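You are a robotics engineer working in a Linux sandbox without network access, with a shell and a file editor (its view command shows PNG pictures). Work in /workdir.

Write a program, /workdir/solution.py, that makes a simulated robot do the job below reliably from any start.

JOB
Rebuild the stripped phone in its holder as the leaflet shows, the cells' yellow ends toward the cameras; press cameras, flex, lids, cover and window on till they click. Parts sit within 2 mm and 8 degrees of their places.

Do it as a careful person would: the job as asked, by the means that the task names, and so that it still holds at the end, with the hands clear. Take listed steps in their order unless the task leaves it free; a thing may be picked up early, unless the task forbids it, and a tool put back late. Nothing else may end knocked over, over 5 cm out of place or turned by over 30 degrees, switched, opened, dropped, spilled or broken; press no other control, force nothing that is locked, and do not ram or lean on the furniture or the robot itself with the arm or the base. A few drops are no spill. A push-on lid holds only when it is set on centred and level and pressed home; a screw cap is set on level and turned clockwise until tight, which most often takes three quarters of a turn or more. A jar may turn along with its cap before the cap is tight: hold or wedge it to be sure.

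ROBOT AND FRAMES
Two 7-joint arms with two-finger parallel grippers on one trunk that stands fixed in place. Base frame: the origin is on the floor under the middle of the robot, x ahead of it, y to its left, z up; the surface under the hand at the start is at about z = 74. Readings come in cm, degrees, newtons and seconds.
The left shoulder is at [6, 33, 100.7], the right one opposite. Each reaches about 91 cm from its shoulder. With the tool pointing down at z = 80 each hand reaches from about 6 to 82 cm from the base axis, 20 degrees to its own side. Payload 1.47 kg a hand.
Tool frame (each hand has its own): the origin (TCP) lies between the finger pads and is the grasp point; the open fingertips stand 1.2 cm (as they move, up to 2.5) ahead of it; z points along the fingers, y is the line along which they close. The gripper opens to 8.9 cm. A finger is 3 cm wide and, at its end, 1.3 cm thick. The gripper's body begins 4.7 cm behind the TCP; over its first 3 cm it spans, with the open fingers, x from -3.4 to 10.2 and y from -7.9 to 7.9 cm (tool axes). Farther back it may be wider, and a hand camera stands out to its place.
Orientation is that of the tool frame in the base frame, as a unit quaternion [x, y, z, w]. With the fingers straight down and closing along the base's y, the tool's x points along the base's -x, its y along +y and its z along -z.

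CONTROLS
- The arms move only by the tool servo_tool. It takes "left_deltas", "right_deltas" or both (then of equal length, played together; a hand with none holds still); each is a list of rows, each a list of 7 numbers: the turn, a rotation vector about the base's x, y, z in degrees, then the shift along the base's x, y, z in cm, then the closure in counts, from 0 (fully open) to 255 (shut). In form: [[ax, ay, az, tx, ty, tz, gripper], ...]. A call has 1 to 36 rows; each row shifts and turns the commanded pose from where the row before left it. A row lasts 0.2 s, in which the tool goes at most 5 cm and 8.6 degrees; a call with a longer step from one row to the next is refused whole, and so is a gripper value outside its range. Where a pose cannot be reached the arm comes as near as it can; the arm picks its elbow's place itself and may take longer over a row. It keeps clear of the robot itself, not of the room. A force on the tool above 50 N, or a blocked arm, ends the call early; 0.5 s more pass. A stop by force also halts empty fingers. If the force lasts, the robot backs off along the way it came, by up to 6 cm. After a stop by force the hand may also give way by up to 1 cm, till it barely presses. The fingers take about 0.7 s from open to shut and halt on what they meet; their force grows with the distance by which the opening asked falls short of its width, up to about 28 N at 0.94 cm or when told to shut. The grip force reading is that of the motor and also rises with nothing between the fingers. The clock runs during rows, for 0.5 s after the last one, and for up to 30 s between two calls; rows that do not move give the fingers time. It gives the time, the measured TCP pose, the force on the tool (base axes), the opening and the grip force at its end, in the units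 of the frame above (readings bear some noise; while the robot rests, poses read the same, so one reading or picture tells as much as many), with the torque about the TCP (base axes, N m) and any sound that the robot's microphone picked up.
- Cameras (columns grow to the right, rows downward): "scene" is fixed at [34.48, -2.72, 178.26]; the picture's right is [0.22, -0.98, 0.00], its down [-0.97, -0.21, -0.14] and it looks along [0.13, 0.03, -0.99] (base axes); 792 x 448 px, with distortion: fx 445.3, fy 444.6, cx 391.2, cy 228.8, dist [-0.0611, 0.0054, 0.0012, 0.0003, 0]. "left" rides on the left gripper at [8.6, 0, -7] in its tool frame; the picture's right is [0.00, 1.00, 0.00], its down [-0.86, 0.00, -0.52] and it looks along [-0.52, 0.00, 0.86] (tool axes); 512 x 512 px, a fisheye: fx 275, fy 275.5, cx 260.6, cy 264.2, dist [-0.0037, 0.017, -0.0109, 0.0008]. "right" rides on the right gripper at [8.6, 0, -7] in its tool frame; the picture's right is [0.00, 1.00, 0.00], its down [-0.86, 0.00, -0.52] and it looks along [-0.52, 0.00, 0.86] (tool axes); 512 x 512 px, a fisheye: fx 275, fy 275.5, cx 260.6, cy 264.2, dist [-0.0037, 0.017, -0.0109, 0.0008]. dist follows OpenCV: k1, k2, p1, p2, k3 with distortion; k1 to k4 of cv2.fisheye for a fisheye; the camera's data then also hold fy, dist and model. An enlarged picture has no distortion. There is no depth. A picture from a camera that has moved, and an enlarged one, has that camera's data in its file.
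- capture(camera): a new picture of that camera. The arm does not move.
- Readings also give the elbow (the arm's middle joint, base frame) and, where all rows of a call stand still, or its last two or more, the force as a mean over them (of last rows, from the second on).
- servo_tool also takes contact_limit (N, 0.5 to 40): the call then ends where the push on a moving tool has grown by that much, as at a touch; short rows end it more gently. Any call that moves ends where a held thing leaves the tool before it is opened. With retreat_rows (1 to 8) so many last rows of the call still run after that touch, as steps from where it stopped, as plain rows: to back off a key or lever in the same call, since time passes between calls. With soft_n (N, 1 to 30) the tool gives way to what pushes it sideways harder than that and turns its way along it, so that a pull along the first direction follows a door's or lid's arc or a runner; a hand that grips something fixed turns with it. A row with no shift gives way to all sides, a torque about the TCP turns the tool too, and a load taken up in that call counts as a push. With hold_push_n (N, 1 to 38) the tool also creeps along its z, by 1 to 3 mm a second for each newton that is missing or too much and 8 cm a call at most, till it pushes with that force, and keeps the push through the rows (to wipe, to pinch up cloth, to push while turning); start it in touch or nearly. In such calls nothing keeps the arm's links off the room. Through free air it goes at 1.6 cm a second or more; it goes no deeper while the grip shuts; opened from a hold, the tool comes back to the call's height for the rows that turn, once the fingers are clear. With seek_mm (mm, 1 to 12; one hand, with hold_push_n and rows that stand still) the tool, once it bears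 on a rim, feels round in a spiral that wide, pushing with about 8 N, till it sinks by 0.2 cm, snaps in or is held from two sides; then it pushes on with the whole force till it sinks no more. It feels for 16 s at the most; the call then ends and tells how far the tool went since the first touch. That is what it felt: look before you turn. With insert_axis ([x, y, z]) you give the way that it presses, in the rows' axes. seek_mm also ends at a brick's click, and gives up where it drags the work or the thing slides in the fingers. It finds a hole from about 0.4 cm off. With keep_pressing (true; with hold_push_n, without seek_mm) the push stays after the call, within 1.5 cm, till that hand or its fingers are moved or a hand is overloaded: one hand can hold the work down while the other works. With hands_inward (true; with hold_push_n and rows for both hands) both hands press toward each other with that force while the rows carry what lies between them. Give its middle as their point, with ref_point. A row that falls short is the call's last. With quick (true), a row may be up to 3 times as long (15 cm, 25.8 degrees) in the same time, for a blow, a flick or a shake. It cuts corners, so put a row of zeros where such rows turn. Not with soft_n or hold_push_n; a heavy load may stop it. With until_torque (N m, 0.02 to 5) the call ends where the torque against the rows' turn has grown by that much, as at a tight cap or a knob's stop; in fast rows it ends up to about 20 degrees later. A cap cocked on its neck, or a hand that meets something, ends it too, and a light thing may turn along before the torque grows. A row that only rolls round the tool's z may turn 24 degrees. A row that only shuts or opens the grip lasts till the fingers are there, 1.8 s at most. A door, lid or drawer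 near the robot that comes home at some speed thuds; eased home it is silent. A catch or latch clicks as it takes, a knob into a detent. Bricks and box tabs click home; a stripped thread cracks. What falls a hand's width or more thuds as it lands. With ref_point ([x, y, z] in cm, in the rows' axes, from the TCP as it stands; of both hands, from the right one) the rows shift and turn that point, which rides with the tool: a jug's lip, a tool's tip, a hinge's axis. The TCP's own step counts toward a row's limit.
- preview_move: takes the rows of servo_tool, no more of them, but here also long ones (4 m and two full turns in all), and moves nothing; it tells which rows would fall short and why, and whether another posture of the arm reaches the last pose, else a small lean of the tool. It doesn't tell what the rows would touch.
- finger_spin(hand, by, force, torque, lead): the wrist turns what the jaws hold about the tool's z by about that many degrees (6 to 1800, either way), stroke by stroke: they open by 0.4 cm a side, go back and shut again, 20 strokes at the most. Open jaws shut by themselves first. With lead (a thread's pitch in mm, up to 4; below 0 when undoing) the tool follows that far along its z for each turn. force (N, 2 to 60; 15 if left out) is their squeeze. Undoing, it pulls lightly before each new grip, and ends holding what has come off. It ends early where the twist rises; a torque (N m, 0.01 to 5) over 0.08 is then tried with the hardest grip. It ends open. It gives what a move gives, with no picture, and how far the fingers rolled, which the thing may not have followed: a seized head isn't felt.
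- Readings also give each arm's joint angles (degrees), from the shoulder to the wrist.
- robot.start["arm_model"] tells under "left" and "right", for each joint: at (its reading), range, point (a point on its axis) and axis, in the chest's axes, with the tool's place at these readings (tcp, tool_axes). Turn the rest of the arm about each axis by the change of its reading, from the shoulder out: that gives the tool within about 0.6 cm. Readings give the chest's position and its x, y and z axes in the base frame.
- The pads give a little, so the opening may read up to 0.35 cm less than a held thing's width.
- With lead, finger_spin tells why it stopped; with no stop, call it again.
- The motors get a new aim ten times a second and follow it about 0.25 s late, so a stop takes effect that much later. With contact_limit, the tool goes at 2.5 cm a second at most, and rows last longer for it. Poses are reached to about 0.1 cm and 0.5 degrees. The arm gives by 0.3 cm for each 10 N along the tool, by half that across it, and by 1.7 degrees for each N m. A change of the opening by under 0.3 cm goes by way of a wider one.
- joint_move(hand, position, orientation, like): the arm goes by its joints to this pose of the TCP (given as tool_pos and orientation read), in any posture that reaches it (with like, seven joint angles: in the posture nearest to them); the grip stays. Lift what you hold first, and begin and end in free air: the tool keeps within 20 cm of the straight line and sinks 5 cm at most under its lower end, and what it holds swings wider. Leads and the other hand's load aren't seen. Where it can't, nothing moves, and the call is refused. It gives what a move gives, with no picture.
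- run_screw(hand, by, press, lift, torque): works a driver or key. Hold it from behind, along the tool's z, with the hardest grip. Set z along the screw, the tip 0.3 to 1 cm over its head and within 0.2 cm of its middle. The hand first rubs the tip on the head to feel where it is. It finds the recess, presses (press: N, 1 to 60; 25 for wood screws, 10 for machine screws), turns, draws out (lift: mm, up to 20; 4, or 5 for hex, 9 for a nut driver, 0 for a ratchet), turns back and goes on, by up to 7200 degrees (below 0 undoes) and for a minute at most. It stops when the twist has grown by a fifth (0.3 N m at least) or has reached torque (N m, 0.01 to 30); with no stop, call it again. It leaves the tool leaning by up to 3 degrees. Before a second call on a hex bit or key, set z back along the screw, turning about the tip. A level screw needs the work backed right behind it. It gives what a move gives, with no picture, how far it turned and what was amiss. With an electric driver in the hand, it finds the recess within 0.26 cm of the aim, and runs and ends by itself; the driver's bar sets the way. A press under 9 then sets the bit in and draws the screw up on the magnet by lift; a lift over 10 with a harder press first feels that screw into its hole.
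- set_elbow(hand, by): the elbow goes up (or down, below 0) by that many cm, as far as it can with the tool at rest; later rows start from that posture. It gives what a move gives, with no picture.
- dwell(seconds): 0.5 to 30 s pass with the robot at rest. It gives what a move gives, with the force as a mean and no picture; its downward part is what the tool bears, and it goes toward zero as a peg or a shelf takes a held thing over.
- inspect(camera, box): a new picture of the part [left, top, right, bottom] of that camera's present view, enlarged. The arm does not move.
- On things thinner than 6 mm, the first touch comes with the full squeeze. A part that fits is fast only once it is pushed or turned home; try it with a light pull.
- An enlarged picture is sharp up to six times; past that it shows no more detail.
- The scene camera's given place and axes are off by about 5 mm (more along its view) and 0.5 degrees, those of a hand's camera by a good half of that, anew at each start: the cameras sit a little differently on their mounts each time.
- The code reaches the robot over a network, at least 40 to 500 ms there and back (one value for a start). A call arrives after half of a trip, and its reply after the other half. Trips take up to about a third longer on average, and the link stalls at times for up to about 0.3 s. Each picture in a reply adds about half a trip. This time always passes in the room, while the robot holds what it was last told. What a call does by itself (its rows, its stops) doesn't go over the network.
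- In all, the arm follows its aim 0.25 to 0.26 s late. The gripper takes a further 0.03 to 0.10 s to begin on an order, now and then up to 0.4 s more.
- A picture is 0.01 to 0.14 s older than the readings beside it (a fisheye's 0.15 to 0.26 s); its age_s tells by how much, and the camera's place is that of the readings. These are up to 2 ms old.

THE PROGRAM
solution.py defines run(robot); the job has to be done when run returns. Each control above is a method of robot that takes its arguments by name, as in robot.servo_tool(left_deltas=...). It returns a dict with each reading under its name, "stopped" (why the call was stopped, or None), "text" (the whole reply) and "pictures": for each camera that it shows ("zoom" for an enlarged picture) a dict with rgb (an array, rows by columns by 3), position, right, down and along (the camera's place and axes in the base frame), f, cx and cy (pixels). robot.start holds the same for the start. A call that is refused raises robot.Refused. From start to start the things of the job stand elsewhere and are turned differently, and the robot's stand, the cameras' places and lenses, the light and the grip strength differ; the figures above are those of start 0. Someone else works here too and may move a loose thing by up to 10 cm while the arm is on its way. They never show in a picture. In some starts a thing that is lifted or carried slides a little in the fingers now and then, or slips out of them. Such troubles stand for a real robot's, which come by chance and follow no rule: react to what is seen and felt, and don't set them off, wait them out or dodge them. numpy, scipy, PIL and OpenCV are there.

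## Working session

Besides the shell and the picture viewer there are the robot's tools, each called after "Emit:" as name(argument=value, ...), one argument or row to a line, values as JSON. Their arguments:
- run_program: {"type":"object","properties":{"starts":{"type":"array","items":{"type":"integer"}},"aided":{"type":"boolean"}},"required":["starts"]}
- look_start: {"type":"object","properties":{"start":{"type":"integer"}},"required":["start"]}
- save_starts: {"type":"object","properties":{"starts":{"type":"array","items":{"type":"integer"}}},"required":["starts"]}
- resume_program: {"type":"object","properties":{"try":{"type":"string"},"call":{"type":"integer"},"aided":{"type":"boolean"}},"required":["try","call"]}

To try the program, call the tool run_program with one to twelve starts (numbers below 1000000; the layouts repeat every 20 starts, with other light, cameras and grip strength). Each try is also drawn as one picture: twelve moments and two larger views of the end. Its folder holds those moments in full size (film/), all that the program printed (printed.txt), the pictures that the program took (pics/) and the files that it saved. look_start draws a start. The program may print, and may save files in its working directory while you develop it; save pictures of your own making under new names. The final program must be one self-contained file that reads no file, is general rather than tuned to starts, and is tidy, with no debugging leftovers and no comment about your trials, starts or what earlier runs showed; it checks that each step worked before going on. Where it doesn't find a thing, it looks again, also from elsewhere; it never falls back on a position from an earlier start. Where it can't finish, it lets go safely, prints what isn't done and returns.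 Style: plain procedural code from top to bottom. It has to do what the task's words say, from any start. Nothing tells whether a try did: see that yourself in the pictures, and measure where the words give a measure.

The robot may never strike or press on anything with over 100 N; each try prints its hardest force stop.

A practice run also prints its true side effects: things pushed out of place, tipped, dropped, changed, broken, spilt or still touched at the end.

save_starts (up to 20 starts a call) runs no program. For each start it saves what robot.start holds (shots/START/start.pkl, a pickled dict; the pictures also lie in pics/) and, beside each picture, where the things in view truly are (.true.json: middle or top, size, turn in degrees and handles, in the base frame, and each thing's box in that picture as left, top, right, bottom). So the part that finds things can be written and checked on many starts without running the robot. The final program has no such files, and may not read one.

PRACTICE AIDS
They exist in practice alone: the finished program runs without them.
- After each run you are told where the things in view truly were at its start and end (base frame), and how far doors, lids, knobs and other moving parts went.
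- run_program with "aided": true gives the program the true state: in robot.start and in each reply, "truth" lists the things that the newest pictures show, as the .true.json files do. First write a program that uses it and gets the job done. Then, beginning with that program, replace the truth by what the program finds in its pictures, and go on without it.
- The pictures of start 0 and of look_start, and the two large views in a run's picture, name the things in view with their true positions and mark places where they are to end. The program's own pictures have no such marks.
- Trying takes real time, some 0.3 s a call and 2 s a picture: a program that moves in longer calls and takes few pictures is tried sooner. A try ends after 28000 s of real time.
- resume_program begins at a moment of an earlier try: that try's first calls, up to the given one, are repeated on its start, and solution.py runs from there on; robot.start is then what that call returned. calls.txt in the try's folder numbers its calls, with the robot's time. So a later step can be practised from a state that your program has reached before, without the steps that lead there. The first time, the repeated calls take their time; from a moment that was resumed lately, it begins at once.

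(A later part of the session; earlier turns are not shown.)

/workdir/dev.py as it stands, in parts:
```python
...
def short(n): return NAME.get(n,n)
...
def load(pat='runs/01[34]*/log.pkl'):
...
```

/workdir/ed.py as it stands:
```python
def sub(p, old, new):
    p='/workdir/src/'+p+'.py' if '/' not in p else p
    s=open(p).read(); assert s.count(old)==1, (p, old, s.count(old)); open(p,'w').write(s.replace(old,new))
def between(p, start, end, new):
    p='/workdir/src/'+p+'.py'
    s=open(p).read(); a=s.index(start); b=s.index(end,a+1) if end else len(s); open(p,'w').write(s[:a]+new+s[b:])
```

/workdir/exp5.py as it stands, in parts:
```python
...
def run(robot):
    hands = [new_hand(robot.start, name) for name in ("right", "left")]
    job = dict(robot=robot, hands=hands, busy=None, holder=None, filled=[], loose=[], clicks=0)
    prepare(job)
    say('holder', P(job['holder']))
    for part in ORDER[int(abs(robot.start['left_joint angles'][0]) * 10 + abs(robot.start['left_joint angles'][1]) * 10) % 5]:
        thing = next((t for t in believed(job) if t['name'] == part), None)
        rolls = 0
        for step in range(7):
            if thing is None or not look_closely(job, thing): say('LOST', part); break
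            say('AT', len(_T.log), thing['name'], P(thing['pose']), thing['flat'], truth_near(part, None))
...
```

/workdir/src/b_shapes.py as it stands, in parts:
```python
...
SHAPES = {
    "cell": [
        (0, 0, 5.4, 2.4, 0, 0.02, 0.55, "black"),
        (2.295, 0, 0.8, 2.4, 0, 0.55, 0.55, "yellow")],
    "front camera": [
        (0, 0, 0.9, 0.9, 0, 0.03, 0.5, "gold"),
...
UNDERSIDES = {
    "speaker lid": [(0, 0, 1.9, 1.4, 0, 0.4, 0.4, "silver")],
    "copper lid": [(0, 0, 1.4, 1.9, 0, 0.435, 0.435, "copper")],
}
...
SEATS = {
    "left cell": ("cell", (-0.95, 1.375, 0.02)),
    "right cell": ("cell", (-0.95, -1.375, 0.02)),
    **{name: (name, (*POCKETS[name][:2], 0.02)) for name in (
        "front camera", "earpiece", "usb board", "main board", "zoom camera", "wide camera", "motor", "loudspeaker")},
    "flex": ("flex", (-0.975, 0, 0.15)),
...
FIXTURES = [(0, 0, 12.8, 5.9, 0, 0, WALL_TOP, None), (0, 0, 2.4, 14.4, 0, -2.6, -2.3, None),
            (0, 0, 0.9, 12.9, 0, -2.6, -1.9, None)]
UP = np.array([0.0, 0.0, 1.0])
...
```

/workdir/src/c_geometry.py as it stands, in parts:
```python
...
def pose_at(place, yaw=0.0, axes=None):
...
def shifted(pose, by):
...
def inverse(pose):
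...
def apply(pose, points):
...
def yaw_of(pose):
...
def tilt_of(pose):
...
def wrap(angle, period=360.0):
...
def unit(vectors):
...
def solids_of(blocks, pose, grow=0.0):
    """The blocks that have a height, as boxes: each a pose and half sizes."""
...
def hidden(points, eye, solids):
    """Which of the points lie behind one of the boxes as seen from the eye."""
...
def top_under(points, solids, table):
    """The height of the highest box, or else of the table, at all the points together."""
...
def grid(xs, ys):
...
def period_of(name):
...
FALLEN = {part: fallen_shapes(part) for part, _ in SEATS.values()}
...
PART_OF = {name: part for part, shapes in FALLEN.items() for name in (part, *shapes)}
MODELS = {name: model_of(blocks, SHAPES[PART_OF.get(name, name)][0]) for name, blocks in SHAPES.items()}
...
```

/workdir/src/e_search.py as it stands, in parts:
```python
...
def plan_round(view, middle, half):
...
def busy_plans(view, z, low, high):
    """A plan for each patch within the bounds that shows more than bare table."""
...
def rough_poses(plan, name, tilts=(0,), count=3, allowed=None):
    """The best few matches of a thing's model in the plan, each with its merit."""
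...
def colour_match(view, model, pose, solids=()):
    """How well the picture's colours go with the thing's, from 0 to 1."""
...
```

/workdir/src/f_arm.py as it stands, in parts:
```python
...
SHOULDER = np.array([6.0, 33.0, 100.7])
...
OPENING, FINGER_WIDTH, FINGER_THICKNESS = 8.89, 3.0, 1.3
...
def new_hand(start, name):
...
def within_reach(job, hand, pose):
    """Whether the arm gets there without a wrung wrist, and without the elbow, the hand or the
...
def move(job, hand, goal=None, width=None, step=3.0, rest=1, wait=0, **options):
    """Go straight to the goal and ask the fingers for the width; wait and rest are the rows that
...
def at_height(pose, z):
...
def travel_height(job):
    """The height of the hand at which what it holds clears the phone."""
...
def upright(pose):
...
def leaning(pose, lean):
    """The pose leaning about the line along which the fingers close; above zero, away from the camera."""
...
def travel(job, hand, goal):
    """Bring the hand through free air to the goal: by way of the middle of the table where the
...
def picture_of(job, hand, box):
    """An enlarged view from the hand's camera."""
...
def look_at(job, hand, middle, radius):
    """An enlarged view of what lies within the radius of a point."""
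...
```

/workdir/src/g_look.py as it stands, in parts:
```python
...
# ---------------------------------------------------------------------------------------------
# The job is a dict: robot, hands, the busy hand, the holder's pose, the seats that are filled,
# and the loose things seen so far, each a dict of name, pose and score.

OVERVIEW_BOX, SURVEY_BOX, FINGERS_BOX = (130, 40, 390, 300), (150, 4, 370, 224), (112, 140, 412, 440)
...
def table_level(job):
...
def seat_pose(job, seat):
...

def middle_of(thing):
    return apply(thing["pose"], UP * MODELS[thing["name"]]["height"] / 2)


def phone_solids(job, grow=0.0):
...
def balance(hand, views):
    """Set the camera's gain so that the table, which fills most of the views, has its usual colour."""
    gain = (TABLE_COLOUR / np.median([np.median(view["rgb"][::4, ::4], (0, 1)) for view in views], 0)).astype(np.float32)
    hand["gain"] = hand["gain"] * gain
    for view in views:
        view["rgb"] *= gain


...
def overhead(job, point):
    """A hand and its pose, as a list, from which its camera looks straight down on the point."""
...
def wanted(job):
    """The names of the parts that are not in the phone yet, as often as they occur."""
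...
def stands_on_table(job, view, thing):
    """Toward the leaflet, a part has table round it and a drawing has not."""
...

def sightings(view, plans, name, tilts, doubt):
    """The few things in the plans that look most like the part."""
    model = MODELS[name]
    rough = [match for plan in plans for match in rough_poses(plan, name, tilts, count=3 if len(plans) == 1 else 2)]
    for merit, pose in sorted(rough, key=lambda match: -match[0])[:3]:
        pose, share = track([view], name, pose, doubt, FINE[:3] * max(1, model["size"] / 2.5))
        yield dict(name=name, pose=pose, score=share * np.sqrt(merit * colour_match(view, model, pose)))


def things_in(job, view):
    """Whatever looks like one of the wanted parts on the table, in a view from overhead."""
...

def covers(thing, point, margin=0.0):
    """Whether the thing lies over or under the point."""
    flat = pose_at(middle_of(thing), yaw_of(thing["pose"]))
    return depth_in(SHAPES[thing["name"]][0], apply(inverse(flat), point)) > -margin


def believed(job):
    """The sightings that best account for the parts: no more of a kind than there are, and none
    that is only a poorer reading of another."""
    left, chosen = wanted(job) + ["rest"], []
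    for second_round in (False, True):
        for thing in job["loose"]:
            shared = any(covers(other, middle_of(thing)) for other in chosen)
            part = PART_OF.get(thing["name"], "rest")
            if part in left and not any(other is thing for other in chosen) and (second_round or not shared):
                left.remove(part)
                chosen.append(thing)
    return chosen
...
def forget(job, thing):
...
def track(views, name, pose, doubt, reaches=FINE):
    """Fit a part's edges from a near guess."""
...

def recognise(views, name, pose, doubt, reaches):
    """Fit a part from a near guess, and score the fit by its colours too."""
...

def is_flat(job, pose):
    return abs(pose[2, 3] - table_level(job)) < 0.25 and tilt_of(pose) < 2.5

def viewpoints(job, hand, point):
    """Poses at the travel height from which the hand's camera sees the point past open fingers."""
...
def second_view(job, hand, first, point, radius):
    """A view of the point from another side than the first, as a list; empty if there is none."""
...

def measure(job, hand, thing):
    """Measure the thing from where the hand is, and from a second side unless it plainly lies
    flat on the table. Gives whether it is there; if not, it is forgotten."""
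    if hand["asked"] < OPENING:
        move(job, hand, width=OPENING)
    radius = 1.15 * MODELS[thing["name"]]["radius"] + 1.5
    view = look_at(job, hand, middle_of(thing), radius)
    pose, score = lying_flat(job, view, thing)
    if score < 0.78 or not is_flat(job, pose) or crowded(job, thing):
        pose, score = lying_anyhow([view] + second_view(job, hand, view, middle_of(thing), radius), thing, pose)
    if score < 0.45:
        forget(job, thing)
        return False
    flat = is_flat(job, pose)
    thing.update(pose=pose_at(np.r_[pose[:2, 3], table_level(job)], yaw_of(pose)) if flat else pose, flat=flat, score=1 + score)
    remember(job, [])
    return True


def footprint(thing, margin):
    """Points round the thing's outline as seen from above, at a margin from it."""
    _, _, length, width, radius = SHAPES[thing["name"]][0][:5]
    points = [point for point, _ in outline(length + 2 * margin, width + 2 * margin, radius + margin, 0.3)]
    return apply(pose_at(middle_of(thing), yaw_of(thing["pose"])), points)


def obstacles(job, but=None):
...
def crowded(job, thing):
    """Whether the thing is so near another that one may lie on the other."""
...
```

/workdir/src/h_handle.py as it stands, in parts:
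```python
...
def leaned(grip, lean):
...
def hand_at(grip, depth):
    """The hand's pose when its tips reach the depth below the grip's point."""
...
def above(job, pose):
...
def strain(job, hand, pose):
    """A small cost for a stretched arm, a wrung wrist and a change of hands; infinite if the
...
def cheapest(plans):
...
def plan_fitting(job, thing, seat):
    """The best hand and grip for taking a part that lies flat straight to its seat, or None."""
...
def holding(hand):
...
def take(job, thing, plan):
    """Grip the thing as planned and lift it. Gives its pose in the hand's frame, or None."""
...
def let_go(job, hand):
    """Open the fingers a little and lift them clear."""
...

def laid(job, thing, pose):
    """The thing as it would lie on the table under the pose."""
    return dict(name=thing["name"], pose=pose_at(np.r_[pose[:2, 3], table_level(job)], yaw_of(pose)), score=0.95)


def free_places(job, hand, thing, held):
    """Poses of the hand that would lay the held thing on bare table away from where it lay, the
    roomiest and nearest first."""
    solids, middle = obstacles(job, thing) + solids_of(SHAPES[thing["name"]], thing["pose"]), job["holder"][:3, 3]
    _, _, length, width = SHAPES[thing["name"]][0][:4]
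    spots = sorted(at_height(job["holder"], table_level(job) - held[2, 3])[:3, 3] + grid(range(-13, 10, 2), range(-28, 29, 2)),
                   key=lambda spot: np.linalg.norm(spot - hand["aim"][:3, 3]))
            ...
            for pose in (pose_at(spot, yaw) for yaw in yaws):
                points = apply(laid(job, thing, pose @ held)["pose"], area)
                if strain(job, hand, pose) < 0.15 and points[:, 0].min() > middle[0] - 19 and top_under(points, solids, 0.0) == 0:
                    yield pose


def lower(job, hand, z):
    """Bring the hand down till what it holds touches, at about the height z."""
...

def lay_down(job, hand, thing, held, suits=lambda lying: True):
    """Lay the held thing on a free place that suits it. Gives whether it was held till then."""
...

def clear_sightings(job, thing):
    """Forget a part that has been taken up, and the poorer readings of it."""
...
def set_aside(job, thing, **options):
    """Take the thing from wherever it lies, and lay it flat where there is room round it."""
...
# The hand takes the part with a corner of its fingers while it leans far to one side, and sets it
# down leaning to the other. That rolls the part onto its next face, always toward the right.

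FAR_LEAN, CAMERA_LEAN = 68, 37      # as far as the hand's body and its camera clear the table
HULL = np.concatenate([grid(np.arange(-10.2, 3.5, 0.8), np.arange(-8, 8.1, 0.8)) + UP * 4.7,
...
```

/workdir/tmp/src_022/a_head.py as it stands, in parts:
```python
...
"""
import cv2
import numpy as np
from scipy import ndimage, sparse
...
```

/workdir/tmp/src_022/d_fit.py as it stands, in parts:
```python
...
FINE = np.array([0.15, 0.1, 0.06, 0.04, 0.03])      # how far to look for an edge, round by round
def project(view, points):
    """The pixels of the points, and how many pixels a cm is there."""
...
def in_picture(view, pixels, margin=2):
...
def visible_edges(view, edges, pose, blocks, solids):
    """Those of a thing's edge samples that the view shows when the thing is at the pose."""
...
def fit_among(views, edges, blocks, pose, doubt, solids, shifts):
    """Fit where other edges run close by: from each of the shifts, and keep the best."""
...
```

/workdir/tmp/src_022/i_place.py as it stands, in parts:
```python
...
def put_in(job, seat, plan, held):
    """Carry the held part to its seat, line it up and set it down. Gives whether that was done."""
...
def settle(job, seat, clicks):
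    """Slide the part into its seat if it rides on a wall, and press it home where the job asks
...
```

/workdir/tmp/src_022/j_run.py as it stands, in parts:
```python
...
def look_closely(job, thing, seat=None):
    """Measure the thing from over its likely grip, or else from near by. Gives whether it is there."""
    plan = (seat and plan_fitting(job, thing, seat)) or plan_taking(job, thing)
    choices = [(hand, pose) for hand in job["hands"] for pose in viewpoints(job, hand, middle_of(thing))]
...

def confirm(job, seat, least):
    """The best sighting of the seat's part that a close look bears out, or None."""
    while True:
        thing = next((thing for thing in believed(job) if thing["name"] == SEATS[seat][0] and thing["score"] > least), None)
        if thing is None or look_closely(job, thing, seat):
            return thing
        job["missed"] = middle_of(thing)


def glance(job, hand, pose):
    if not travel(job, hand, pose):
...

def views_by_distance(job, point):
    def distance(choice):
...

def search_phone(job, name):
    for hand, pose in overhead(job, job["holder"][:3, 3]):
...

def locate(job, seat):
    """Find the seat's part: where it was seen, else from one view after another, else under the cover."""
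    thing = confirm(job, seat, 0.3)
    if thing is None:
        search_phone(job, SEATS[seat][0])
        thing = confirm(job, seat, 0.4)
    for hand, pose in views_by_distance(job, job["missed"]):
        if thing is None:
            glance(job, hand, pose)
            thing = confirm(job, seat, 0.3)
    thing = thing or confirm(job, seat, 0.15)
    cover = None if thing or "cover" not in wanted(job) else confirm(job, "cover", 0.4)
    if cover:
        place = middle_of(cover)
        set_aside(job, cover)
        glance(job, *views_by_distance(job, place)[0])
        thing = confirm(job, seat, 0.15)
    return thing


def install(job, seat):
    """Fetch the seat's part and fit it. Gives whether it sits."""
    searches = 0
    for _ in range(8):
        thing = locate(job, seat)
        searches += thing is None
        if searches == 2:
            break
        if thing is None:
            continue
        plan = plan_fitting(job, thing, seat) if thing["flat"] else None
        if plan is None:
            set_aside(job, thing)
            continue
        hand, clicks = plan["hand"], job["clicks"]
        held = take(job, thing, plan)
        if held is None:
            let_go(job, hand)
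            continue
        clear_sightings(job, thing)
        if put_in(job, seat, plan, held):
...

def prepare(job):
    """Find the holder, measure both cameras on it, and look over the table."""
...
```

View /workdir/tmp/m.png

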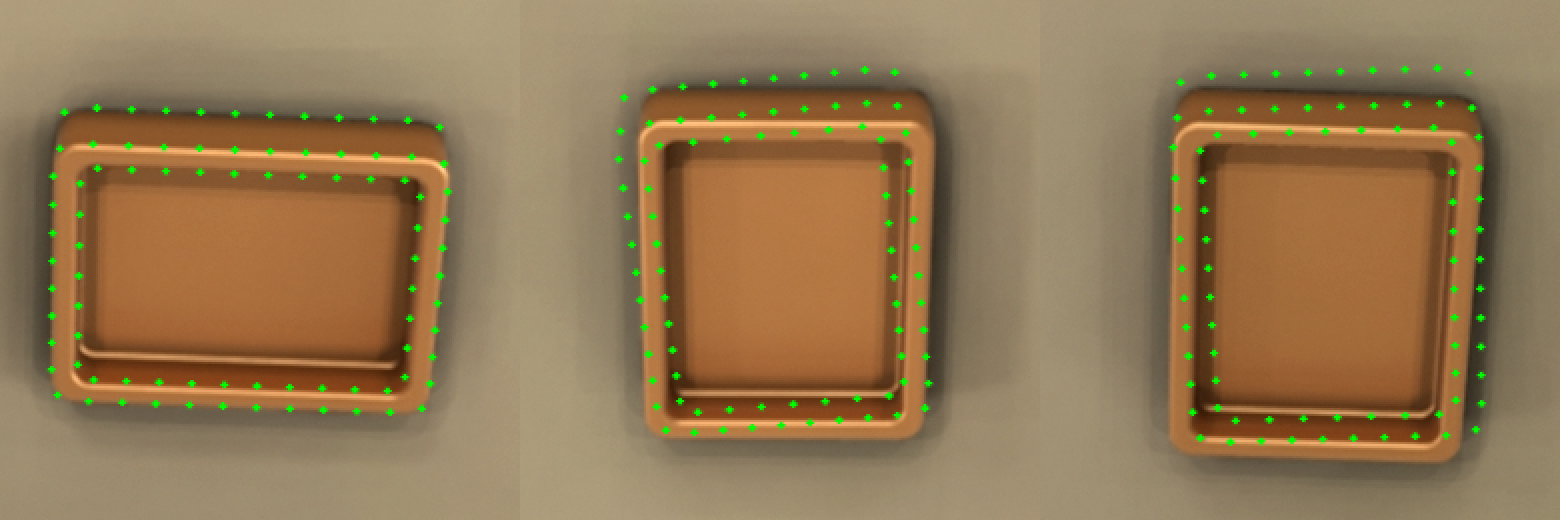

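```bash
cd /workdir; export OMP_NUM_THREADS=1; python3 - <<'E'
from ed import *
sub('b_shapes','''(0, 0, 1.9, 1.4, 0, 0.4, 0.4, "silver")],
    "copper lid": [(0, 0, 1.4, 1.9, 0, 0.435, 0.435, "copper")],''','''(0, 0, 1.94, 1.44, 0, 0.4, 0.4, "silver")],
    "copper lid": [(0, 0, 1.44, 1.94, 0, 0.435, 0.435, "copper")],
    "cover": [(0, 0, 12.5, 5.6, 0.4, 0.92, 0.92, "teal")],''')
sub('g_look','''# The job is a dict: robot, hands, the busy hand, the holder's pose, the seats that are filled,
# and the loose things seen so far, each a dict of name, pose and score.''','''# The job is a dict: robot, hands, the busy hand, the holder's pose, the seats that are filled, the
# parts that were lost, and the loose things seen so far, each a dict of name, pose and score.''')
between('g_look','def sightings','def covers','''def ways_of(job, part):
    """The shapes in which to look for a part: once it is lost, it may lie on any face."""
    return [part, *FALLEN[part]] if part in job["lost"] else [part]


def sightings(view, plans, name, level, tilts, doubt):
    """The few things in the plans that look most like the shape with its foot at about the level."""
    model = MODELS[name]
    rough = [match for plan in plans for match in rough_poses(plan, name, tilts, count=3 if len(plans) == 1 else 2)]
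    for merit, pose in sorted(rough, key=lambda match: -match[0])[:3]:
        sight = view["pose"][:3, 3] - pose[:3, 3]
        pose = shifted(pose, sight * (level - pose[2, 3]) / sight[2])
        pose, share = track([view], name, pose, doubt, FINE[:3] * max(1, model["size"] / 2.5))
        yield dict(name=name, pose=pose, score=share * np.sqrt(merit * colour_match(view, model, pose)))


def things_on_table(job, view):
    """Whatever looks like one of the wanted parts on the table, in a view from overhead."""
    middle, table = job["holder"][:3, 3], table_level(job)
    plans = list(busy_plans(view, table + 0.5, middle[:2] - (22, 46), middle[:2] + (29, 42)))
    names = {name for part in (*wanted(job), "rest") for name in ways_of(job, part)}
    things = [thing for name in names for thing in sightings(view, plans, name, table, (0,), (1, 1, 0.3, 2, 2, 20))]
    for thing in things:
        x, y, _ = np.abs(apply(inverse(job["holder"]), middle_of(thing)))
        if (x < 8.2 and y < 3.8) or (x < 0.8 and y < 7.2):
            thing["score"] *= 0.5
    return [thing for thing in things if stands_on_table(job, view, thing)]


def things_on_phone(job, view):
    """Whatever looks like a lost part on the phone or its holder, in a view from overhead."""
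    level = job["holder"][:3, 3] + UP * 0.2
    if not in_picture(view, project(view, level)[0], -100):
        return []
    plans = [plan_round(view, level + UP * 0.6, np.array([10.0, 7.0]))]
    return [thing for part in job["lost"] & {*wanted(job)} for name in ways_of(job, part)
            for thing in sightings(view, plans, name, level[2], (0, 18), (1, 1, 0.7, 8, 8, 20))]


def is_fitted(job, thing):
    """Whether the sighting is of a part that already sits in the phone."""
    return any(SEATS[seat][0] == part_of(thing) and np.linalg.norm((seat_pose(job, seat) - thing["pose"])[:2, 3]) < 1.2
               and abs(wrap(yaw_of(thing["pose"]) - yaw_of(job["holder"]), 180)) < 10 for seat in job["filled"])


def remember(job, views):
    """Add what the views show to what is known, best first, each thing once."""
    things = [thing for view in views for thing in things_on_table(job, view) + things_on_phone(job, view)]
    things = job["loose"] + [thing for thing in things if thing["score"] > 0.15 and not is_fitted(job, thing)]
    job["loose"] = []
    for thing in sorted(things, key=lambda thing: -thing["score"]):
        if not any(part_of(other) == part_of(thing) and covers(other, middle_of(thing), 0.3) for other in job["loose"]):
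            job["loose"].append(thing)


''')
sub('g_look','''            part = PART_OF.get(thing["name"], "rest")
            if part in left and not any(other is thing for other in chosen) and (second_round or not shared):
                left.remove(part)
''','''            if part_of(thing) in left and not any(other is thing for other in chosen) and (second_round or not shared):
                left.remove(part_of(thing))
''')
sub('g_look','''def middle_of(thing):''','''def part_of(thing):
    return PART_OF.get(thing["name"], thing["name"])


def middle_of(thing):''')
sub('g_look','''        for view in views:
            remember(job, things_in(job, view))
''','''        remember(job, views)


def glance(job, hand, pose):
    if not travel(job, hand, pose):
        remember(job, [picture_of(job, hand, SURVEY_BOX)])


def look_for(job, part, point):
    """Look down on the place where the part was lost or left to fall."""
    job["lost"].add(part)
    job["missed"] = point
    for hand, pose in overhead(job, point):
        glance(job, hand, pose)
''')
between('g_look','def recognise','def is_flat','''def recognise(job, views, name, pose, doubt, reaches):
    """Fit a shape from a near guess. Its score asks for its edges and its colours, and that it is
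    not sunk in the table or the phone."""
    model = MODELS[name]
    pose, _ = track(views, name, pose, doubt, reaches)
    pose, share = fit_among(views, model["edges"], SHAPES[name], pose, doubt, (), grid((-0.15, 0, 0.15), (-0.15, 0, 0.15)))
    colours = min(1.0, 2.5 * np.mean([colour_match(view, model, pose) for view in views]))
    points = apply(pose, model["spots"][model["spots"][:, 2] > model["height"] - 0.01]) - UP * 0.08
    sunk = hidden(points, points + UP, solids_of(SHAPES["holder"] + FIXTURES, job["holder"]) + phone_solids(job)).mean()
    return pose, share * colours * (1 - sunk) * (pose[2, 3] > table_level(job) - 0.35) * (tilt_of(pose) < 60)


def lying_flat(job, view, name, middle):
    """The best fit of the shape as lying flat on the table near the point."""
    model = MODELS[name]
    plan = plan_round(view, np.r_[middle[:2], table_level(job) + model["height"]], model["radius"] + 1.5)
    fits = [recognise(job, [view], name, pose, (1, 1, 0.12, 0.4, 0.4, 20), FINE[:3] * max(1, model["size"] / 2.5))
            for _, pose in rough_poses(plan, name, count=2)]
    return max(fits, key=lambda found: found[1], default=(pose_at(middle), 0.0))


def lying_anyhow(job, views, name, middle, guess):
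    """The best fit of the shape at any height and tilt, from views of different sides."""
    model = MODELS[name]
    reaches, doubt = FINE[:3] * max(1, model["size"] / 2.5), (1, 1, 1, 15, 15, 20)
    tilts = (0, 18, 35, 50) if model["radius"] < 2.5 else (0, 12)
    fits = [recognise(job, views, name, guess, doubt, (0.3, *reaches))]
    for view in views:
        plan = plan_round(view, middle + UP * 0.4, model["radius"] + 1.5)
        for _, pose in rough_poses(plan, name, tilts, count=2):
            pose, _ = track([view], name, pose, doubt, reaches)
            sight = unit(view["pose"][:3, 3] - pose[:3, 3])
            starts = [shifted(pose, sight * along) for along in np.arange(-2.1, 2.2, 0.3)]
            pose = max(starts, key=lambda start: track(views, name, start, np.full(6, 0.01), (0.15,))[1])
            fits.append(recognise(job, views, name, pose, doubt, (0.25, *reaches)))
    return max(fits, key=lambda found: found[1])


def evidence(views, name, pose, score):
    """By how many edges a fit is borne out more than not: a marked face beats a plain one."""
    return (score - 0.5) * sum(len(visible_edges(view, MODELS[name]["edges"], pose, SHAPES[name], ())) for view in views)


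''')
between('g_look','def measure','def footprint','''def measure(job, hand, thing):
    """Measure the thing from where the hand is, and from a second side unless it plainly lies
    flat on the table. Gives whether it is there; if not, it is forgotten."""
    if hand["asked"] < OPENING:
        move(job, hand, width=OPENING)
    part, middle = part_of(thing), middle_of(thing)
    radius = 1.15 * MODELS[part]["radius"] + 1.5
    views = [look_at(job, hand, middle, radius)]
    fits = {name: lying_flat(job, views[0], name, middle) for name in ways_of(job, part)}
    if len(fits) > 1 or fits[part][1] < 0.78 or not is_flat(job, fits[part][0]) or crowded(job, thing):
        views += second_view(job, hand, views[0], middle, radius)
        fits = {name: lying_anyhow(job, views, name, middle, guess) for name, (guess, _) in fits.items()}
    names = [name for name, (_, score) in fits.items() if score > (0.45 if name == part else 0.65)]
    if not names:
        forget(job, thing)
        return False
    name = max(names, key=lambda name: evidence(views, name, *fits[name]))
    pose, score = fits[name]
    flat = is_flat(job, pose) or (name != part and pose[2, 3] < table_level(job) + 0.25 and not crowded(job, thing))
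    thing.update(name=name, pose=on_table(job, pose) if flat else pose, flat=flat, score=1 + score)
    remember(job, [])
    return True


''')
sub('g_look','''def viewpoints''','''def on_table(job, pose):
    return pose_at(np.r_[pose[:2, 3], table_level(job)], yaw_of(pose))


def viewpoints''')
sub('h_handle','''def laid(job, thing, pose):
    """The thing as it would lie on the table under the pose."""
    return dict(name=thing["name"], pose=pose_at(np.r_[pose[:2, 3], table_level(job)], yaw_of(pose)), score=0.95)


def free_places(job, hand, thing, held):
    """Poses of the hand that would lay the held thing on bare table away from where it lay, the
    roomiest and nearest first."""''','''def free_places(job, hand, thing, held, suits):
    """Poses of the hand that would lay the held thing on bare table that suits it, away from where
    it lay: the roomiest and nearest first."""''')
sub('h_handle','''                points = apply(laid(job, thing, pose @ held)["pose"], area)
                if strain(job, hand, pose) < 0.15 and points[:, 0].min() > middle[0] - 19 and top_under(points, solids, 0.0) == 0:
                    yield pose
''','''                lying = on_table(job, pose @ held)
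                points = apply(lying, area)
                if points[:, 0].min() > middle[0] - 19 and suits(lying) and strain(job, hand, pose) < 0.15 and not top_under(points, solids, 0.0):
                    yield pose
''')
between('h_handle','def lay_down','def clear_sightings','''def lay_down(job, hand, thing, held, suits=lambda pose: True):
    """Lay the held thing on a free place, and look for it if it is lost on the way."""
    pose = next(free_places(job, hand, thing, held, suits), at_height(hand["aim"], table_level(job) - held[2, 3]))
    forget(job, thing)
    travel(job, hand, above(job, pose))
    if holding(hand):
        lower(job, hand, pose[2, 3])
    kept, lying = holding(hand), on_table(job, hand["aim"] @ held)
    let_go(job, hand)
    if kept:
        job["loose"].insert(0, dict(name=thing["name"], pose=lying, score=0.95))
    else:
        look_for(job, part_of(thing), lying[:3, 3])


''')
between('h_handle','FAR_LEAN, CAMERA_LEAN',None,'''FAR_LEAN, CAMERA_LEAN = 65, 39      # as far as the hand's body and its camera clear the table


def hull_of(width):
    """Points on those sides of the hand that come low when it leans."""
    def line(x, half, z):
        return grid((x,), np.linspace(-half, half, 2 + int(2.5 * half))) + UP * z

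    fingers = [line(x, width / 2 + 2 + max(z, 0), z) for x in (-1.5, 1.5) for z in np.arange(-2, 4.7, 0.8)]
    camera = [line(x, 2.5, 6) for x in np.arange(-10.2, -3, 0.8)]
    return np.concatenate([*fingers, *camera, line(-3.4, 7, 4.7), *(line(3.4 + z // 12, 7, z) for z in np.arange(4.7, 29, 1.5))])


def hand_clear(job, pose, width, solids):
    """Whether the leaning hand keeps off the robot, the leaflet, the wall and all on the table."""
    points = apply(pose, hull_of(width))
    x, y, _ = (points - job["holder"][:3, 3]).T
    inside = points[:, 0].min() > 20 and x.max() < 21 and y.min() > -40 and y[points[:, 2] < travel_height(job)].max() < 33
    return inside and not hidden(points - UP * 0.4, points + UP, solids).any()


def plan_rolling(job, name, pose, solids):
    """The best hand and grip for rolling a shape over where it lies at the pose, or None."""
    top, hand = MODELS[name]["height"], job["hands"][int(pose[1, 3] > job["holder"][1, 3])]
    plans = []
    for yaw in range(0, 360, 180 if "on its" in name else 15 if period_of(name) == 1 else 90):
        length, width = SHAPES[name][0][2:4] if yaw % 180 == 0 else SHAPES[name][0][3:1:-1]
        if width > 6 or abs(wrap(yaw_of(pose) + yaw - 90)) > 50:
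            continue
        slender = length > 6 * top or "board" in name
        inside = max(min(length - 0.15, 0.8 if period_of(name) == 1 else 0.5), length - 2.4)
        offset = length / 2 - inside - FINGER_WIDTH / 2 * np.cos(np.radians(FAR_LEAN))
        grip = dict(yaw=yaw, offset=offset, point=pose @ pose_at(UP * top, yaw) @ pose_at((offset, 0, 0)), width=width, room=top, slant=0)
        back = min(np.degrees(np.arcsin((length - inside + 0.3) / FINGER_WIDTH)), CAMERA_LEAN if slender else 90 - FAR_LEAN)
        start, end = hand_at(leaned(grip, FAR_LEAN), top), hand_at(leaned(grip, -back), top)
        if hand_clear(job, start, width, solids) and hand_clear(job, end, width, solids):
            cost = sum(strain(job, hand, stage) for stage in (start, leaning(start, -FAR_LEAN / 2), upright(start), end))
            plans.append(dict(cost=cost - slender * length, hand=hand, take=leaned(grip, FAR_LEAN), depth=top, end=end))
    return cheapest(plans)


def roll_over(job, thing):
    """Roll the thing onto its next face; where there is no room for that, move it to where there is."""
    name, solids = thing["name"], obstacles(job, thing)
    plan = plan_rolling(job, name, thing["pose"], [(pose, half + 0.2) for pose, half in solids]) if thing["flat"] else None
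    if plan is None:
        solids = [(pose, half + (1.2, 1.2, 0.2)) for pose, half in solids]
        return set_aside(job, thing, suits=lambda pose: plan_rolling(job, name, pose, solids))
    hand = plan["hand"]
    if take(job, thing, plan) is not None:
        move(job, hand, above(job, hand["aim"]), step=1.0, rest=0)
        move(job, hand, above(job, plan["end"]), contact_limit=8)
        lower(job, hand, plan["end"][2, 3])
    let_go(job, hand)
    forget(job, thing)
    look_for(job, part_of(thing), middle_of(thing))
''')
between('j_run','def confirm','def views_by_distance','''def confirm(job, seat, least):
    """The best sighting of the seat's part that a close look bears out, or None."""
    while True:
        thing = next((thing for thing in believed(job) if part_of(thing) == SEATS[seat][0] and thing["score"] > least), None)
        if thing is None or look_closely(job, thing, seat):
            return thing
        job["missed"] = middle_of(thing)


''')
sub('j_run','''plan = (seat and plan_fitting(job, thing, seat)) or''','''plan = (seat and thing["name"] in FALLEN and plan_fitting(job, thing, seat)) or''')
between('j_run','def search_phone','def prepare','''def locate(job, seat):
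    """Find the seat's part: where it was seen, else from one view after another, else under the cover."""
    thing = confirm(job, seat, 0.3)
    for hand, pose in views_by_distance(job, job["missed"]):
        if thing is None:
            glance(job, hand, pose)
            thing = confirm(job, seat, 0.3)
    thing = thing or confirm(job, seat, 0.15)
    cover = None if thing or "cover" not in wanted(job) else confirm(job, "cover", 0.4)
    if cover:
        place = middle_of(cover)
        set_aside(job, cover)
        glance(job, *views_by_distance(job, place)[0])
        thing = confirm(job, seat, 0.15)
    return thing


def fetch_and_fit(job, thing, seat, plan):
    """Take the part to its seat as planned. Gives whether it sits."""
    hand, clicks = plan["hand"], job["clicks"]
    held = take(job, thing, plan)
    if held is None:
        let_go(job, hand)
        return False
    clear_sightings(job, thing)
    placed = put_in(job, seat, plan, held)
    if placed and settle(job, seat, clicks):
        return True
    if holding(hand):
        lay_down(job, hand, thing, held)
    else:
        look_for(job, thing["name"], (seat_pose(job, seat) if placed else hand["aim"])[:3, 3])
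    return False


def install(job, seat):
    """Find the seat's part, lay it right way up where there is room if need be, and fit it.
    Gives whether it sits."""
    part = SEATS[seat][0]
    for _ in range(16):
        thing = locate(job, seat)
        if thing is None and part in job["lost"]:
            break
        if thing is None:
            look_for(job, part, job["holder"][:3, 3])
        elif thing["name"] != part:
            roll_over(job, thing)
        elif not thing["flat"] or (plan := plan_fitting(job, thing, seat)) is None:
            set_aside(job, thing)
        elif fetch_and_fit(job, thing, seat, plan):
            return True
    return False


''')
sub('j_run','loose=[], clicks=0)','loose=[], lost=set(), clicks=0)')
E
cat > t40.py <<'E'
# is there always a place to roll, and a place for the cover?
import sys,json,time
exec(open('dev.py').read())
S0=pickle.load(open('runs/022_start41/tape.pkl','rb'))['start']
for s in range(20):
    T={}
    for f in glob.glob(f'shots/{s}/pics/*.true.json'):
        J=json.load(open(f)); J=J if isinstance(J,list) else J.get('things',J)
        for t in J: T[t['name'],tuple(np.round(t['centre']))]=t
    hold=[t for t in T.values() if 'holder' in t['name']]
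    if s==0: print([k[0] for k in T])
    H=pose_at((*hold[0]['centre'][:2],76.6))
    loose=[dict(name=short(t['name']),pose=pose_at((*t['centre'][:2],74),t['yaw']+90),score=1) for t in T.values() if short(t['name']) in FALLEN]+[dict(name='rest',pose=pose_at((H[0,3]+15,H[1,3],74)),score=1)]
    job=dict(hands=[new_hand(S0,h) for h in('right','left')],busy=None,holder=H,filled=[],loose=loose,lost=set())
    out=[]; t0=time.time()
    for name in ('front camera on its side','cell upside down','main board upside down','flex upside down','cover upside down','cover'):
        th=next((t for t in loose if t['name']==PART_OF[name]),None)
        if th is None: continue
        solids=[(p,h+(1.2,1.2,0.2)) for p,h in obstacles(job,th)]
        for hand in job['hands']:
            hand['aim']=pose_at(H[:3,3]+(0,10*hand['side'],5),180)
            p=next(free_places(job,hand,dict(th,name=name) if 0 else th,pose_at((0,0,-2.5)),(lambda q:True) if name=='cover' else lambda q:plan_rolling(job,name,q,solids)),None)
            out.append('--' if p is None else '%d,%d'%tuple((p-H)[:2,3].round()))
    print(s,H[:2,3],len(loose),' '.join(out),'%.0fs'%(time.time()-t0),flush=True)
E
timeout 560 python3 t40.py
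```

```text
['battery cell', 'battery cell', 'earpiece', 'main board', 'usb board', 'loudspeaker', 'vibration motor', 'front camera', 'wide camera', 'zoom camera', 'flex bridge', 'copper shield lid', 'speaker lid', 'teal back cover', 'camera window', 'end guide']Traceback (most recent call last):
  File "/workdir/t40.py", line 12, in <module>
    H=pose_at((*hold[0]['centre'][:2],76.6))
                ~~~~^^^
IndexError: list index out of range
```

```bash
cd /workdir; cat layouts.py | head -20; ls shots/0 shots/0/pics; python3 - <<'E'
import json,glob
for s in range(20):
    N={}
    for f in glob.glob(f'/workdir/shots/{s}/pics/*.true.json'):
        J=json.load(open(f)); J=J if isinstance(J,list) else J.get('things',J)
        for t in J: N[t['name']]=t['centre']
    print(s,{k:v for k,v in N.items() if k in('parts rest','end guide','thumb nut','laminating mould')})
E
```

```text
LAYOUTS=[((53.5, 0), {'main board': [66.1, 20.4], 'usb board': [54.8, 19.4], 'flex bridge': [63.3, -12.5], 'teal back cover': [64.4, -28.9], 'loudspeaker': [40.8, 0.5]}), ((38.5, -10), {'main board': [61.0, -7.9], 'usb board': [35.9, -34.4], 'flex bridge': [30.3, -0.5], 'teal back cover': [41.7, -43.7], 'loudspeaker': [53.3, -29.3]}), ((43.5, -10), {'main board': [36.5, 8.0], 'usb board': [49.4, -19.2], 'flex bridge': [33.8, -34.6], 'teal back cover': [47.1, -33.1], 'loudspeaker': [39.1, -19.8]}), ((48.5, -5), {'main board': [35.1, -1.2], 'usb board': [33.9, -29.3], 'flex bridge': [69.7, -14.9], 'teal back cover': [55.0, -28.0], 'loudspeaker': [54.6, 11.6]}), ((38.5, -5), {'main board': [46.5, -17.7], 'usb board': [25.1, -13.9], 'flex bridge': [58.1, -16.7], 'teal back cover': [32.2, -32.3], 'loudspeaker': [24.7, -2.4]}), ((38.5, 0), {'main board': [42.0, 20.2], 'usb board': [30.7, 8.9], 'flex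 bridge': [45.3, -15.8], 'teal back cover': [33.6, -18.9], 'loudspeaker': [44.0, 9.8]}), ((43.5, -10), {'main board': [48.8, 13.5], 'usb board': [41.9, -22.5], 'flex bridge': [58.9, -26.9], 'teal back cover': [38.6, -35.3], 'loudspeaker': [51.9, -24.1]}), ((38.5, -10), {'main board': [32.0, 20.9], 'usb board': [46.1, -20.1], 'flex bridge': [58.5, -23.4], 'teal back cover': [44.8, -37.4], 'loudspeaker': [37.2, -25.2]}), ((38.5, -5), {'main board': [43.2, 10.9], 'usb board': [28.3, 17.7], 'flex bridge': [28.5, -30.7], 'teal back cover': [41.1, -24.9], 'loudspeaker': [61.5, -0.2]}), ((48.5, -15), {'main board': [53.5, 2.0], 'usb board': [40.5, -24.0], 'flex bridge': [42.2, -31.4], 'teal back cover': [49.1, -40.3], 'loudspeaker': [42.2, -2.2]}), ((43.5, -10), {'main board': [55.4, 19.5], 'usb board': [32.4, -15.3], 'flex bridge': [49.9, -17.0], 'teal back cover': [47.8, -30.0], 'loudspeaker': [31.4, 3.7]}), ((38.5, -5), {'main board': [33.8, 4.1], 'usb board': [40.7, 7.6], 'flex bridge': [33.5, -19.2], 'teal back cover': [32.2, -32.3], 'loudspeaker': [45.1, -17.7]}), ((43.5, -5), {'main board': [35.4, -13.9], 'usb board': [51.7, -18.5], 'flex bridge': [50.0, -24.9], 'teal back cover': [51.4, -35.0], 'loudspeaker': [58.4, -16.1]}), ((38.5, -5), {'main board': [35.6, -18.4], 'usb board': [34.9, 13.3], 'flex bridge': [50.4, 11.8], 'teal back cover': [49.8, -28.7], 'loudspeaker': [39.1, 7.4]}), ((38.5, 0), {'main board': [27.2, 11.3], 'usb board': [55.7, -18.2], 'flex bridge': [25.7, -3.6], 'teal back cover': [32.8, -23.1], 'loudspeaker': [25.5, -10.8]}), ((43.5, -15), {'main board': [29.4, -14.5], 'usb board': [50.8, -27.5], 'flex bridge': [32.8, -43.5], 'teal back cover': [45.9, -41.7], 'loudspeaker': [36.4, -6.5]}), ((38.5, 0), {'main board': [39.9, 15.8], 'usb board': [41.1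, 10.4], 'flex bridge': [43.7, -19.7], 'teal back cover': [34.4, -24.0], 'loudspeaker': [50.7, -15.4]}), ((48.5, -5), {'main board': [39.3, 22.1], 'usb board': [55.1, -16.9], 'flex bridge': [57.9, -29.4], 'teal back cover': [44.7, -31.1], 'loudspeaker': [73.5, -3.4]}), ((38.5, -5), {'main board': [54.0, 12.7], 'usb board': [43.9, -15.7], 'flex bridge': [61.1, -17.7], 'teal back cover': [29.7, -26.0], 'loudspeaker': [44.2, -28.4]}), ((38.5, -5), {'main board': [28.8, 16.2], 'usb board': [41.0, -17.1], 'flex bridge': [43.3, -24.0], 'teal back cover': [40.5, -37.8], 'loudspeaker': [48.1, 7.2]})]
def layout_holder(truth):
    T={t['name']:t['centre'][:2] for t in truth}
    return np.array(min(LAYOUTS,key=lambda l:np.median([np.hypot(*(np.array(T[k])-l[1][k])) for k in l[1] if k in T]))[0]+(74.,))
shots/0:
pics
start.pkl

shots/0/pics:
000_left.json
000_left.png
000_left.true.json
000_right.json
000_right.png
000_right.true.json
000_scene.json
000_scene.png
000_scene.true.json
0 {'end guide': [54.2, 42.5, 75.1]}
1 {'thumb nut': [53.0, 27.7, 74.8]}
2 {'end guide': [38.0, 32.6, 75.1]}
3 {'end guide': [43.0, 37.5, 75.1]}
4 {'parts rest': [53.5, -5.0, 74.5]}
5 {'parts rest': [53.5, 0.0, 74.5]}
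6 {'end guide': [38.0, 32.6, 75.1]}
7 {'thumb nut': [53.0, 27.7, 74.8]}
8 {'parts rest': [53.5, -5.0, 74.5]}
9 {'end guide': [43.0, 27.6, 75.1]}
10 {'end guide': [44.2, 32.5, 75.1]}
11 {'thumb nut': [53.0, 32.7, 74.8]}
12 {'parts rest': [58.5, -5.0, 74.5]}
13 {'thumb nut': [53.0, 32.7, 74.8]}
14 {'parts rest': [53.5, 0.0, 74.5], 'end guide': [45.4, 42.5, 75.1]}
15 {'end guide': [44.2, 27.5, 75.1]}
16 {'thumb nut': [53.0, 37.7, 74.8]}
17 {'parts rest': [63.5, -5.0, 74.5]}
18 {'thumb nut': [53.0, 32.7, 74.8]}
19 {'thumb nut': [53.0, 32.7, 74.8]}
```

```bash
cd /workdir; export OMP_NUM_THREADS=1; python3 - <<'E'
from ed import *
sub('/workdir/t40.py','''    hold=[t for t in T.values() if 'holder' in t['name']]
    if s==0: print([k[0] for k in T])
    H=pose_at((*hold[0]['centre'][:2],76.6))''','''    from layouts import LAYOUTS
    H=pose_at((*LAYOUTS[s][0],76.6))''')
E
timeout 570 python3 t40.py
```

```text
0 [53.5  0. ] 16 -11,-18 -11,8 -11,-22 -11,10 -11,-20 -11,-20 -11,-22 -11,10 -- -- -13,-24 -13,-24 46s
1 [ 38.5 -10. ] 16 5,-18 -- 5,-18 -- -- -- -- -- 9,-20 -- -7,-16 -3,18 126s
2 [ 43.5 -10. ] 15 3,-16 5,10 1,-16 1,-16 -- -- -- -- -- -- 1,18 1,18 109s
3 [48.5 -5. ] 16 -3,-18 5,10 -5,-20 -5,-20 -5,-18 -5,-18 -5,-22 -5,-22 -- -- -7,-24 -9,26 53s
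4 [38.5 -5. ] 16 5,-18 5,-18 5,-22 5,-22 5,-20 5,-20 5,-22 5,-22 -- -- 9,-26 -11,24 48s
5 [38.5  0. ] 16 7,-22 7,-22 7,-22 7,-22 9,-22 9,-22 7,-22 7,-22 -- -- 9,-24 9,-24 87s
```

```bash
cd /workdir; export OMP_NUM_THREADS=1; python3 - <<'E'
from ed import *
sub('a_head','import cv2\n','from functools import cache\n\nimport cv2\n')
sub('h_handle','def hull_of(width):','@cache\ndef hull_of(width):')
sub('h_handle','That rolls the part onto its next face, always toward the right.','That rolls the part onto its next face.')
between('h_handle','def plan_rolling','def roll_over','''def plan_rolling(job, name, pose, solids):
    """The best hand and grip for rolling a shape over where it lies at the pose, or None. Rolls
    toward the right come first, so that one carries on from the other."""
    top, plans = MODELS[name]["height"], []
    for yaw in range(0, 360, 180 if "on its" in name else 15 if period_of(name) == 1 else 90):
        length, width = SHAPES[name][0][2:4] if yaw % 180 == 0 else SHAPES[name][0][3:1:-1]
        slender = length > 6 * top or "board" in name
        inside = max(min(length - 0.15, 0.8 if period_of(name) == 1 else 0.5), length - 2.4)
        offset = length / 2 - inside - FINGER_WIDTH / 2 * np.cos(np.radians(FAR_LEAN))
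        grip = dict(yaw=yaw, offset=offset, point=pose @ pose_at(UP * top, yaw) @ pose_at((offset, 0, 0)), width=width, room=top, slant=0)
        back = min(np.degrees(np.arcsin((length - inside + 0.3) / FINGER_WIDTH)), CAMERA_LEAN if slender else 90 - FAR_LEAN)
        start, end = hand_at(leaned(grip, FAR_LEAN), top), hand_at(leaned(grip, -back), top)
        if width > 6 or not (hand_clear(job, start, width, solids) and hand_clear(job, end, width, solids)):
            continue
        for hand in job["hands"]:
            if hand["side"] * pose[1, 3] > -8 and within_reach(job, hand, start):
                cost = sum(strain(job, hand, stage) for stage in (start, leaning(start, -FAR_LEAN / 2), upright(start), end))
                cost += (yaw_of(start) < 0) - slender * length
                plans.append(dict(cost=cost, hand=hand, take=leaned(grip, FAR_LEAN), depth=top, end=end))
    return cheapest(plans)


''')
between('h_handle','''    spots = sorted(''','def lower','''    spots = at_height(job["holder"], table_level(job) - held[2, 3])[:3, 3] + grid(range(-13, 12, 2), range(-30, 27, 2))
    beyond = np.maximum(np.linalg.norm(spots[:, :2] - SHOULDER[:2] * (1, -1), axis=1) - 62, 0)
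    spots = spots[np.argsort(np.linalg.norm(spots - hand["aim"][:3, 3], axis=1) + 10 * beyond)]
    yaws = sorted(range(0, 360, 20), key=lambda yaw: abs(wrap(yaw - yaw_of(hand["aim"]))))
    for margin in (3.0, 1.8, 0.8):
        area = grid(*(np.arange(-side / 2 - margin, side / 2 + margin + 0.2, 0.4) for side in (length, width)))
        for spot in spots:
            if top_under(spot + grid((-0.7, 0, 0.7), (-0.7, 0, 0.7)) * margin, solids, 0.0):
                continue
            for pose in (pose_at(spot, yaw) for yaw in yaws):
                lying = on_table(job, pose @ held)
                points = apply(lying, area)
                if points[:, 0].min() > middle[0] - 19 and not top_under(points, solids, 0.0) and strain(job, hand, pose) < 0.15 and suits(lying):
                    yield pose


''')
sub('/workdir/t40.py',"'cover upside down',","")
sub('/workdir/t40.py',"for s in range(20):","for s in map(int,sys.argv[1:]):")
E
(timeout 570 python3 t40.py 0 1 2 3 4 5 6 7 8 9 > tmp/o1 &  timeout 570 python3 t40.py 10 11 12 13 14 15 16 17 18 19 > tmp/o2; wait); cat tmp/o1 tmp/o2
```

```text
0 [53.5  0. ] 16 -7,-10 -9,12 -11,-22 -11,10 -13,-8 -11,10 -11,-8 -11,10 -7,-28 -11,-28 11s
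1 [ 38.5 -10. ] 16 5,-18 1,18 5,-18 -1,18 -1,18 1,18 1,16 1,16 -7,-16 -3,18 18s
2 [ 43.5 -10. ] 15 5,-16 5,10 1,18 1,18 1,18 1,18 1,16 1,16 1,20 1,20 19s
3 [48.5 -5. ] 16 -3,-18 1,12 -5,-20 -1,18 -5,-18 -3,20 -1,18 -1,18 9,-14 -9,26 15s
4 [38.5 -5. ] 16 5,-18 9,10 5,-20 5,-20 5,-20 5,-20 5,-18 5,-18 7,-24 -11,24 24s
5 [38.5  0. ] 16 5,-22 5,-22 5,-22 5,-22 5,-22 5,-22 11,16 11,16 9,-24 9,-24 31s
6 [ 43.5 -10. ] 16 5,-18 -1,18 7,-22 -3,20 7,-20 -- -3,18 -3,18 5,-28 -7,18 49s
7 [ 38.5 -10. ] 16 9,-18 -7,10 11,-18 -1,16 -1,18 1,18 1,16 1,16 1,14 1,14 22s
8 [38.5 -5. ] 16 9,10 9,10 11,18 11,18 11,18 11,18 11,16 11,16 9,-26 -7,-14 51s
9 [ 48.5 -15. ] 16 3,-18 1,12 7,-18 -13,16 3,-18 -13,16 11,-20 -13,16 11,-18 5,10 26s
10 [ 43.5 -10. ] 16 7,18 7,18 7,18 7,18 9,18 9,18 5,16 5,16 -3,-26 7,16 20s
11 [38.5 -5. ] 16 5,-18 3,18 5,-20 5,-20 5,-18 3,18 5,-20 5,-20 5,-24 -9,20 25s
12 [43.5 -5. ] 16 -1,-18 1,18 -- -- 1,18 1,18 1,16 1,16 -9,-30 -9,20 71s
13 [38.5 -5. ] 16 -- -- -- -- -- -- -- -- -3,-22 -11,-16 243s
14 [38.5  0. ] 15 11,-22 11,-22 -- -- 7,-20 7,-20 9,-18 9,-18 -7,20 -7,20 78s
15 [ 43.5 -15. ] 16 9,-18 11,20 11,-18 -- 11,-18 -- 11,-16 -- -5,-14 9,24 99s
```

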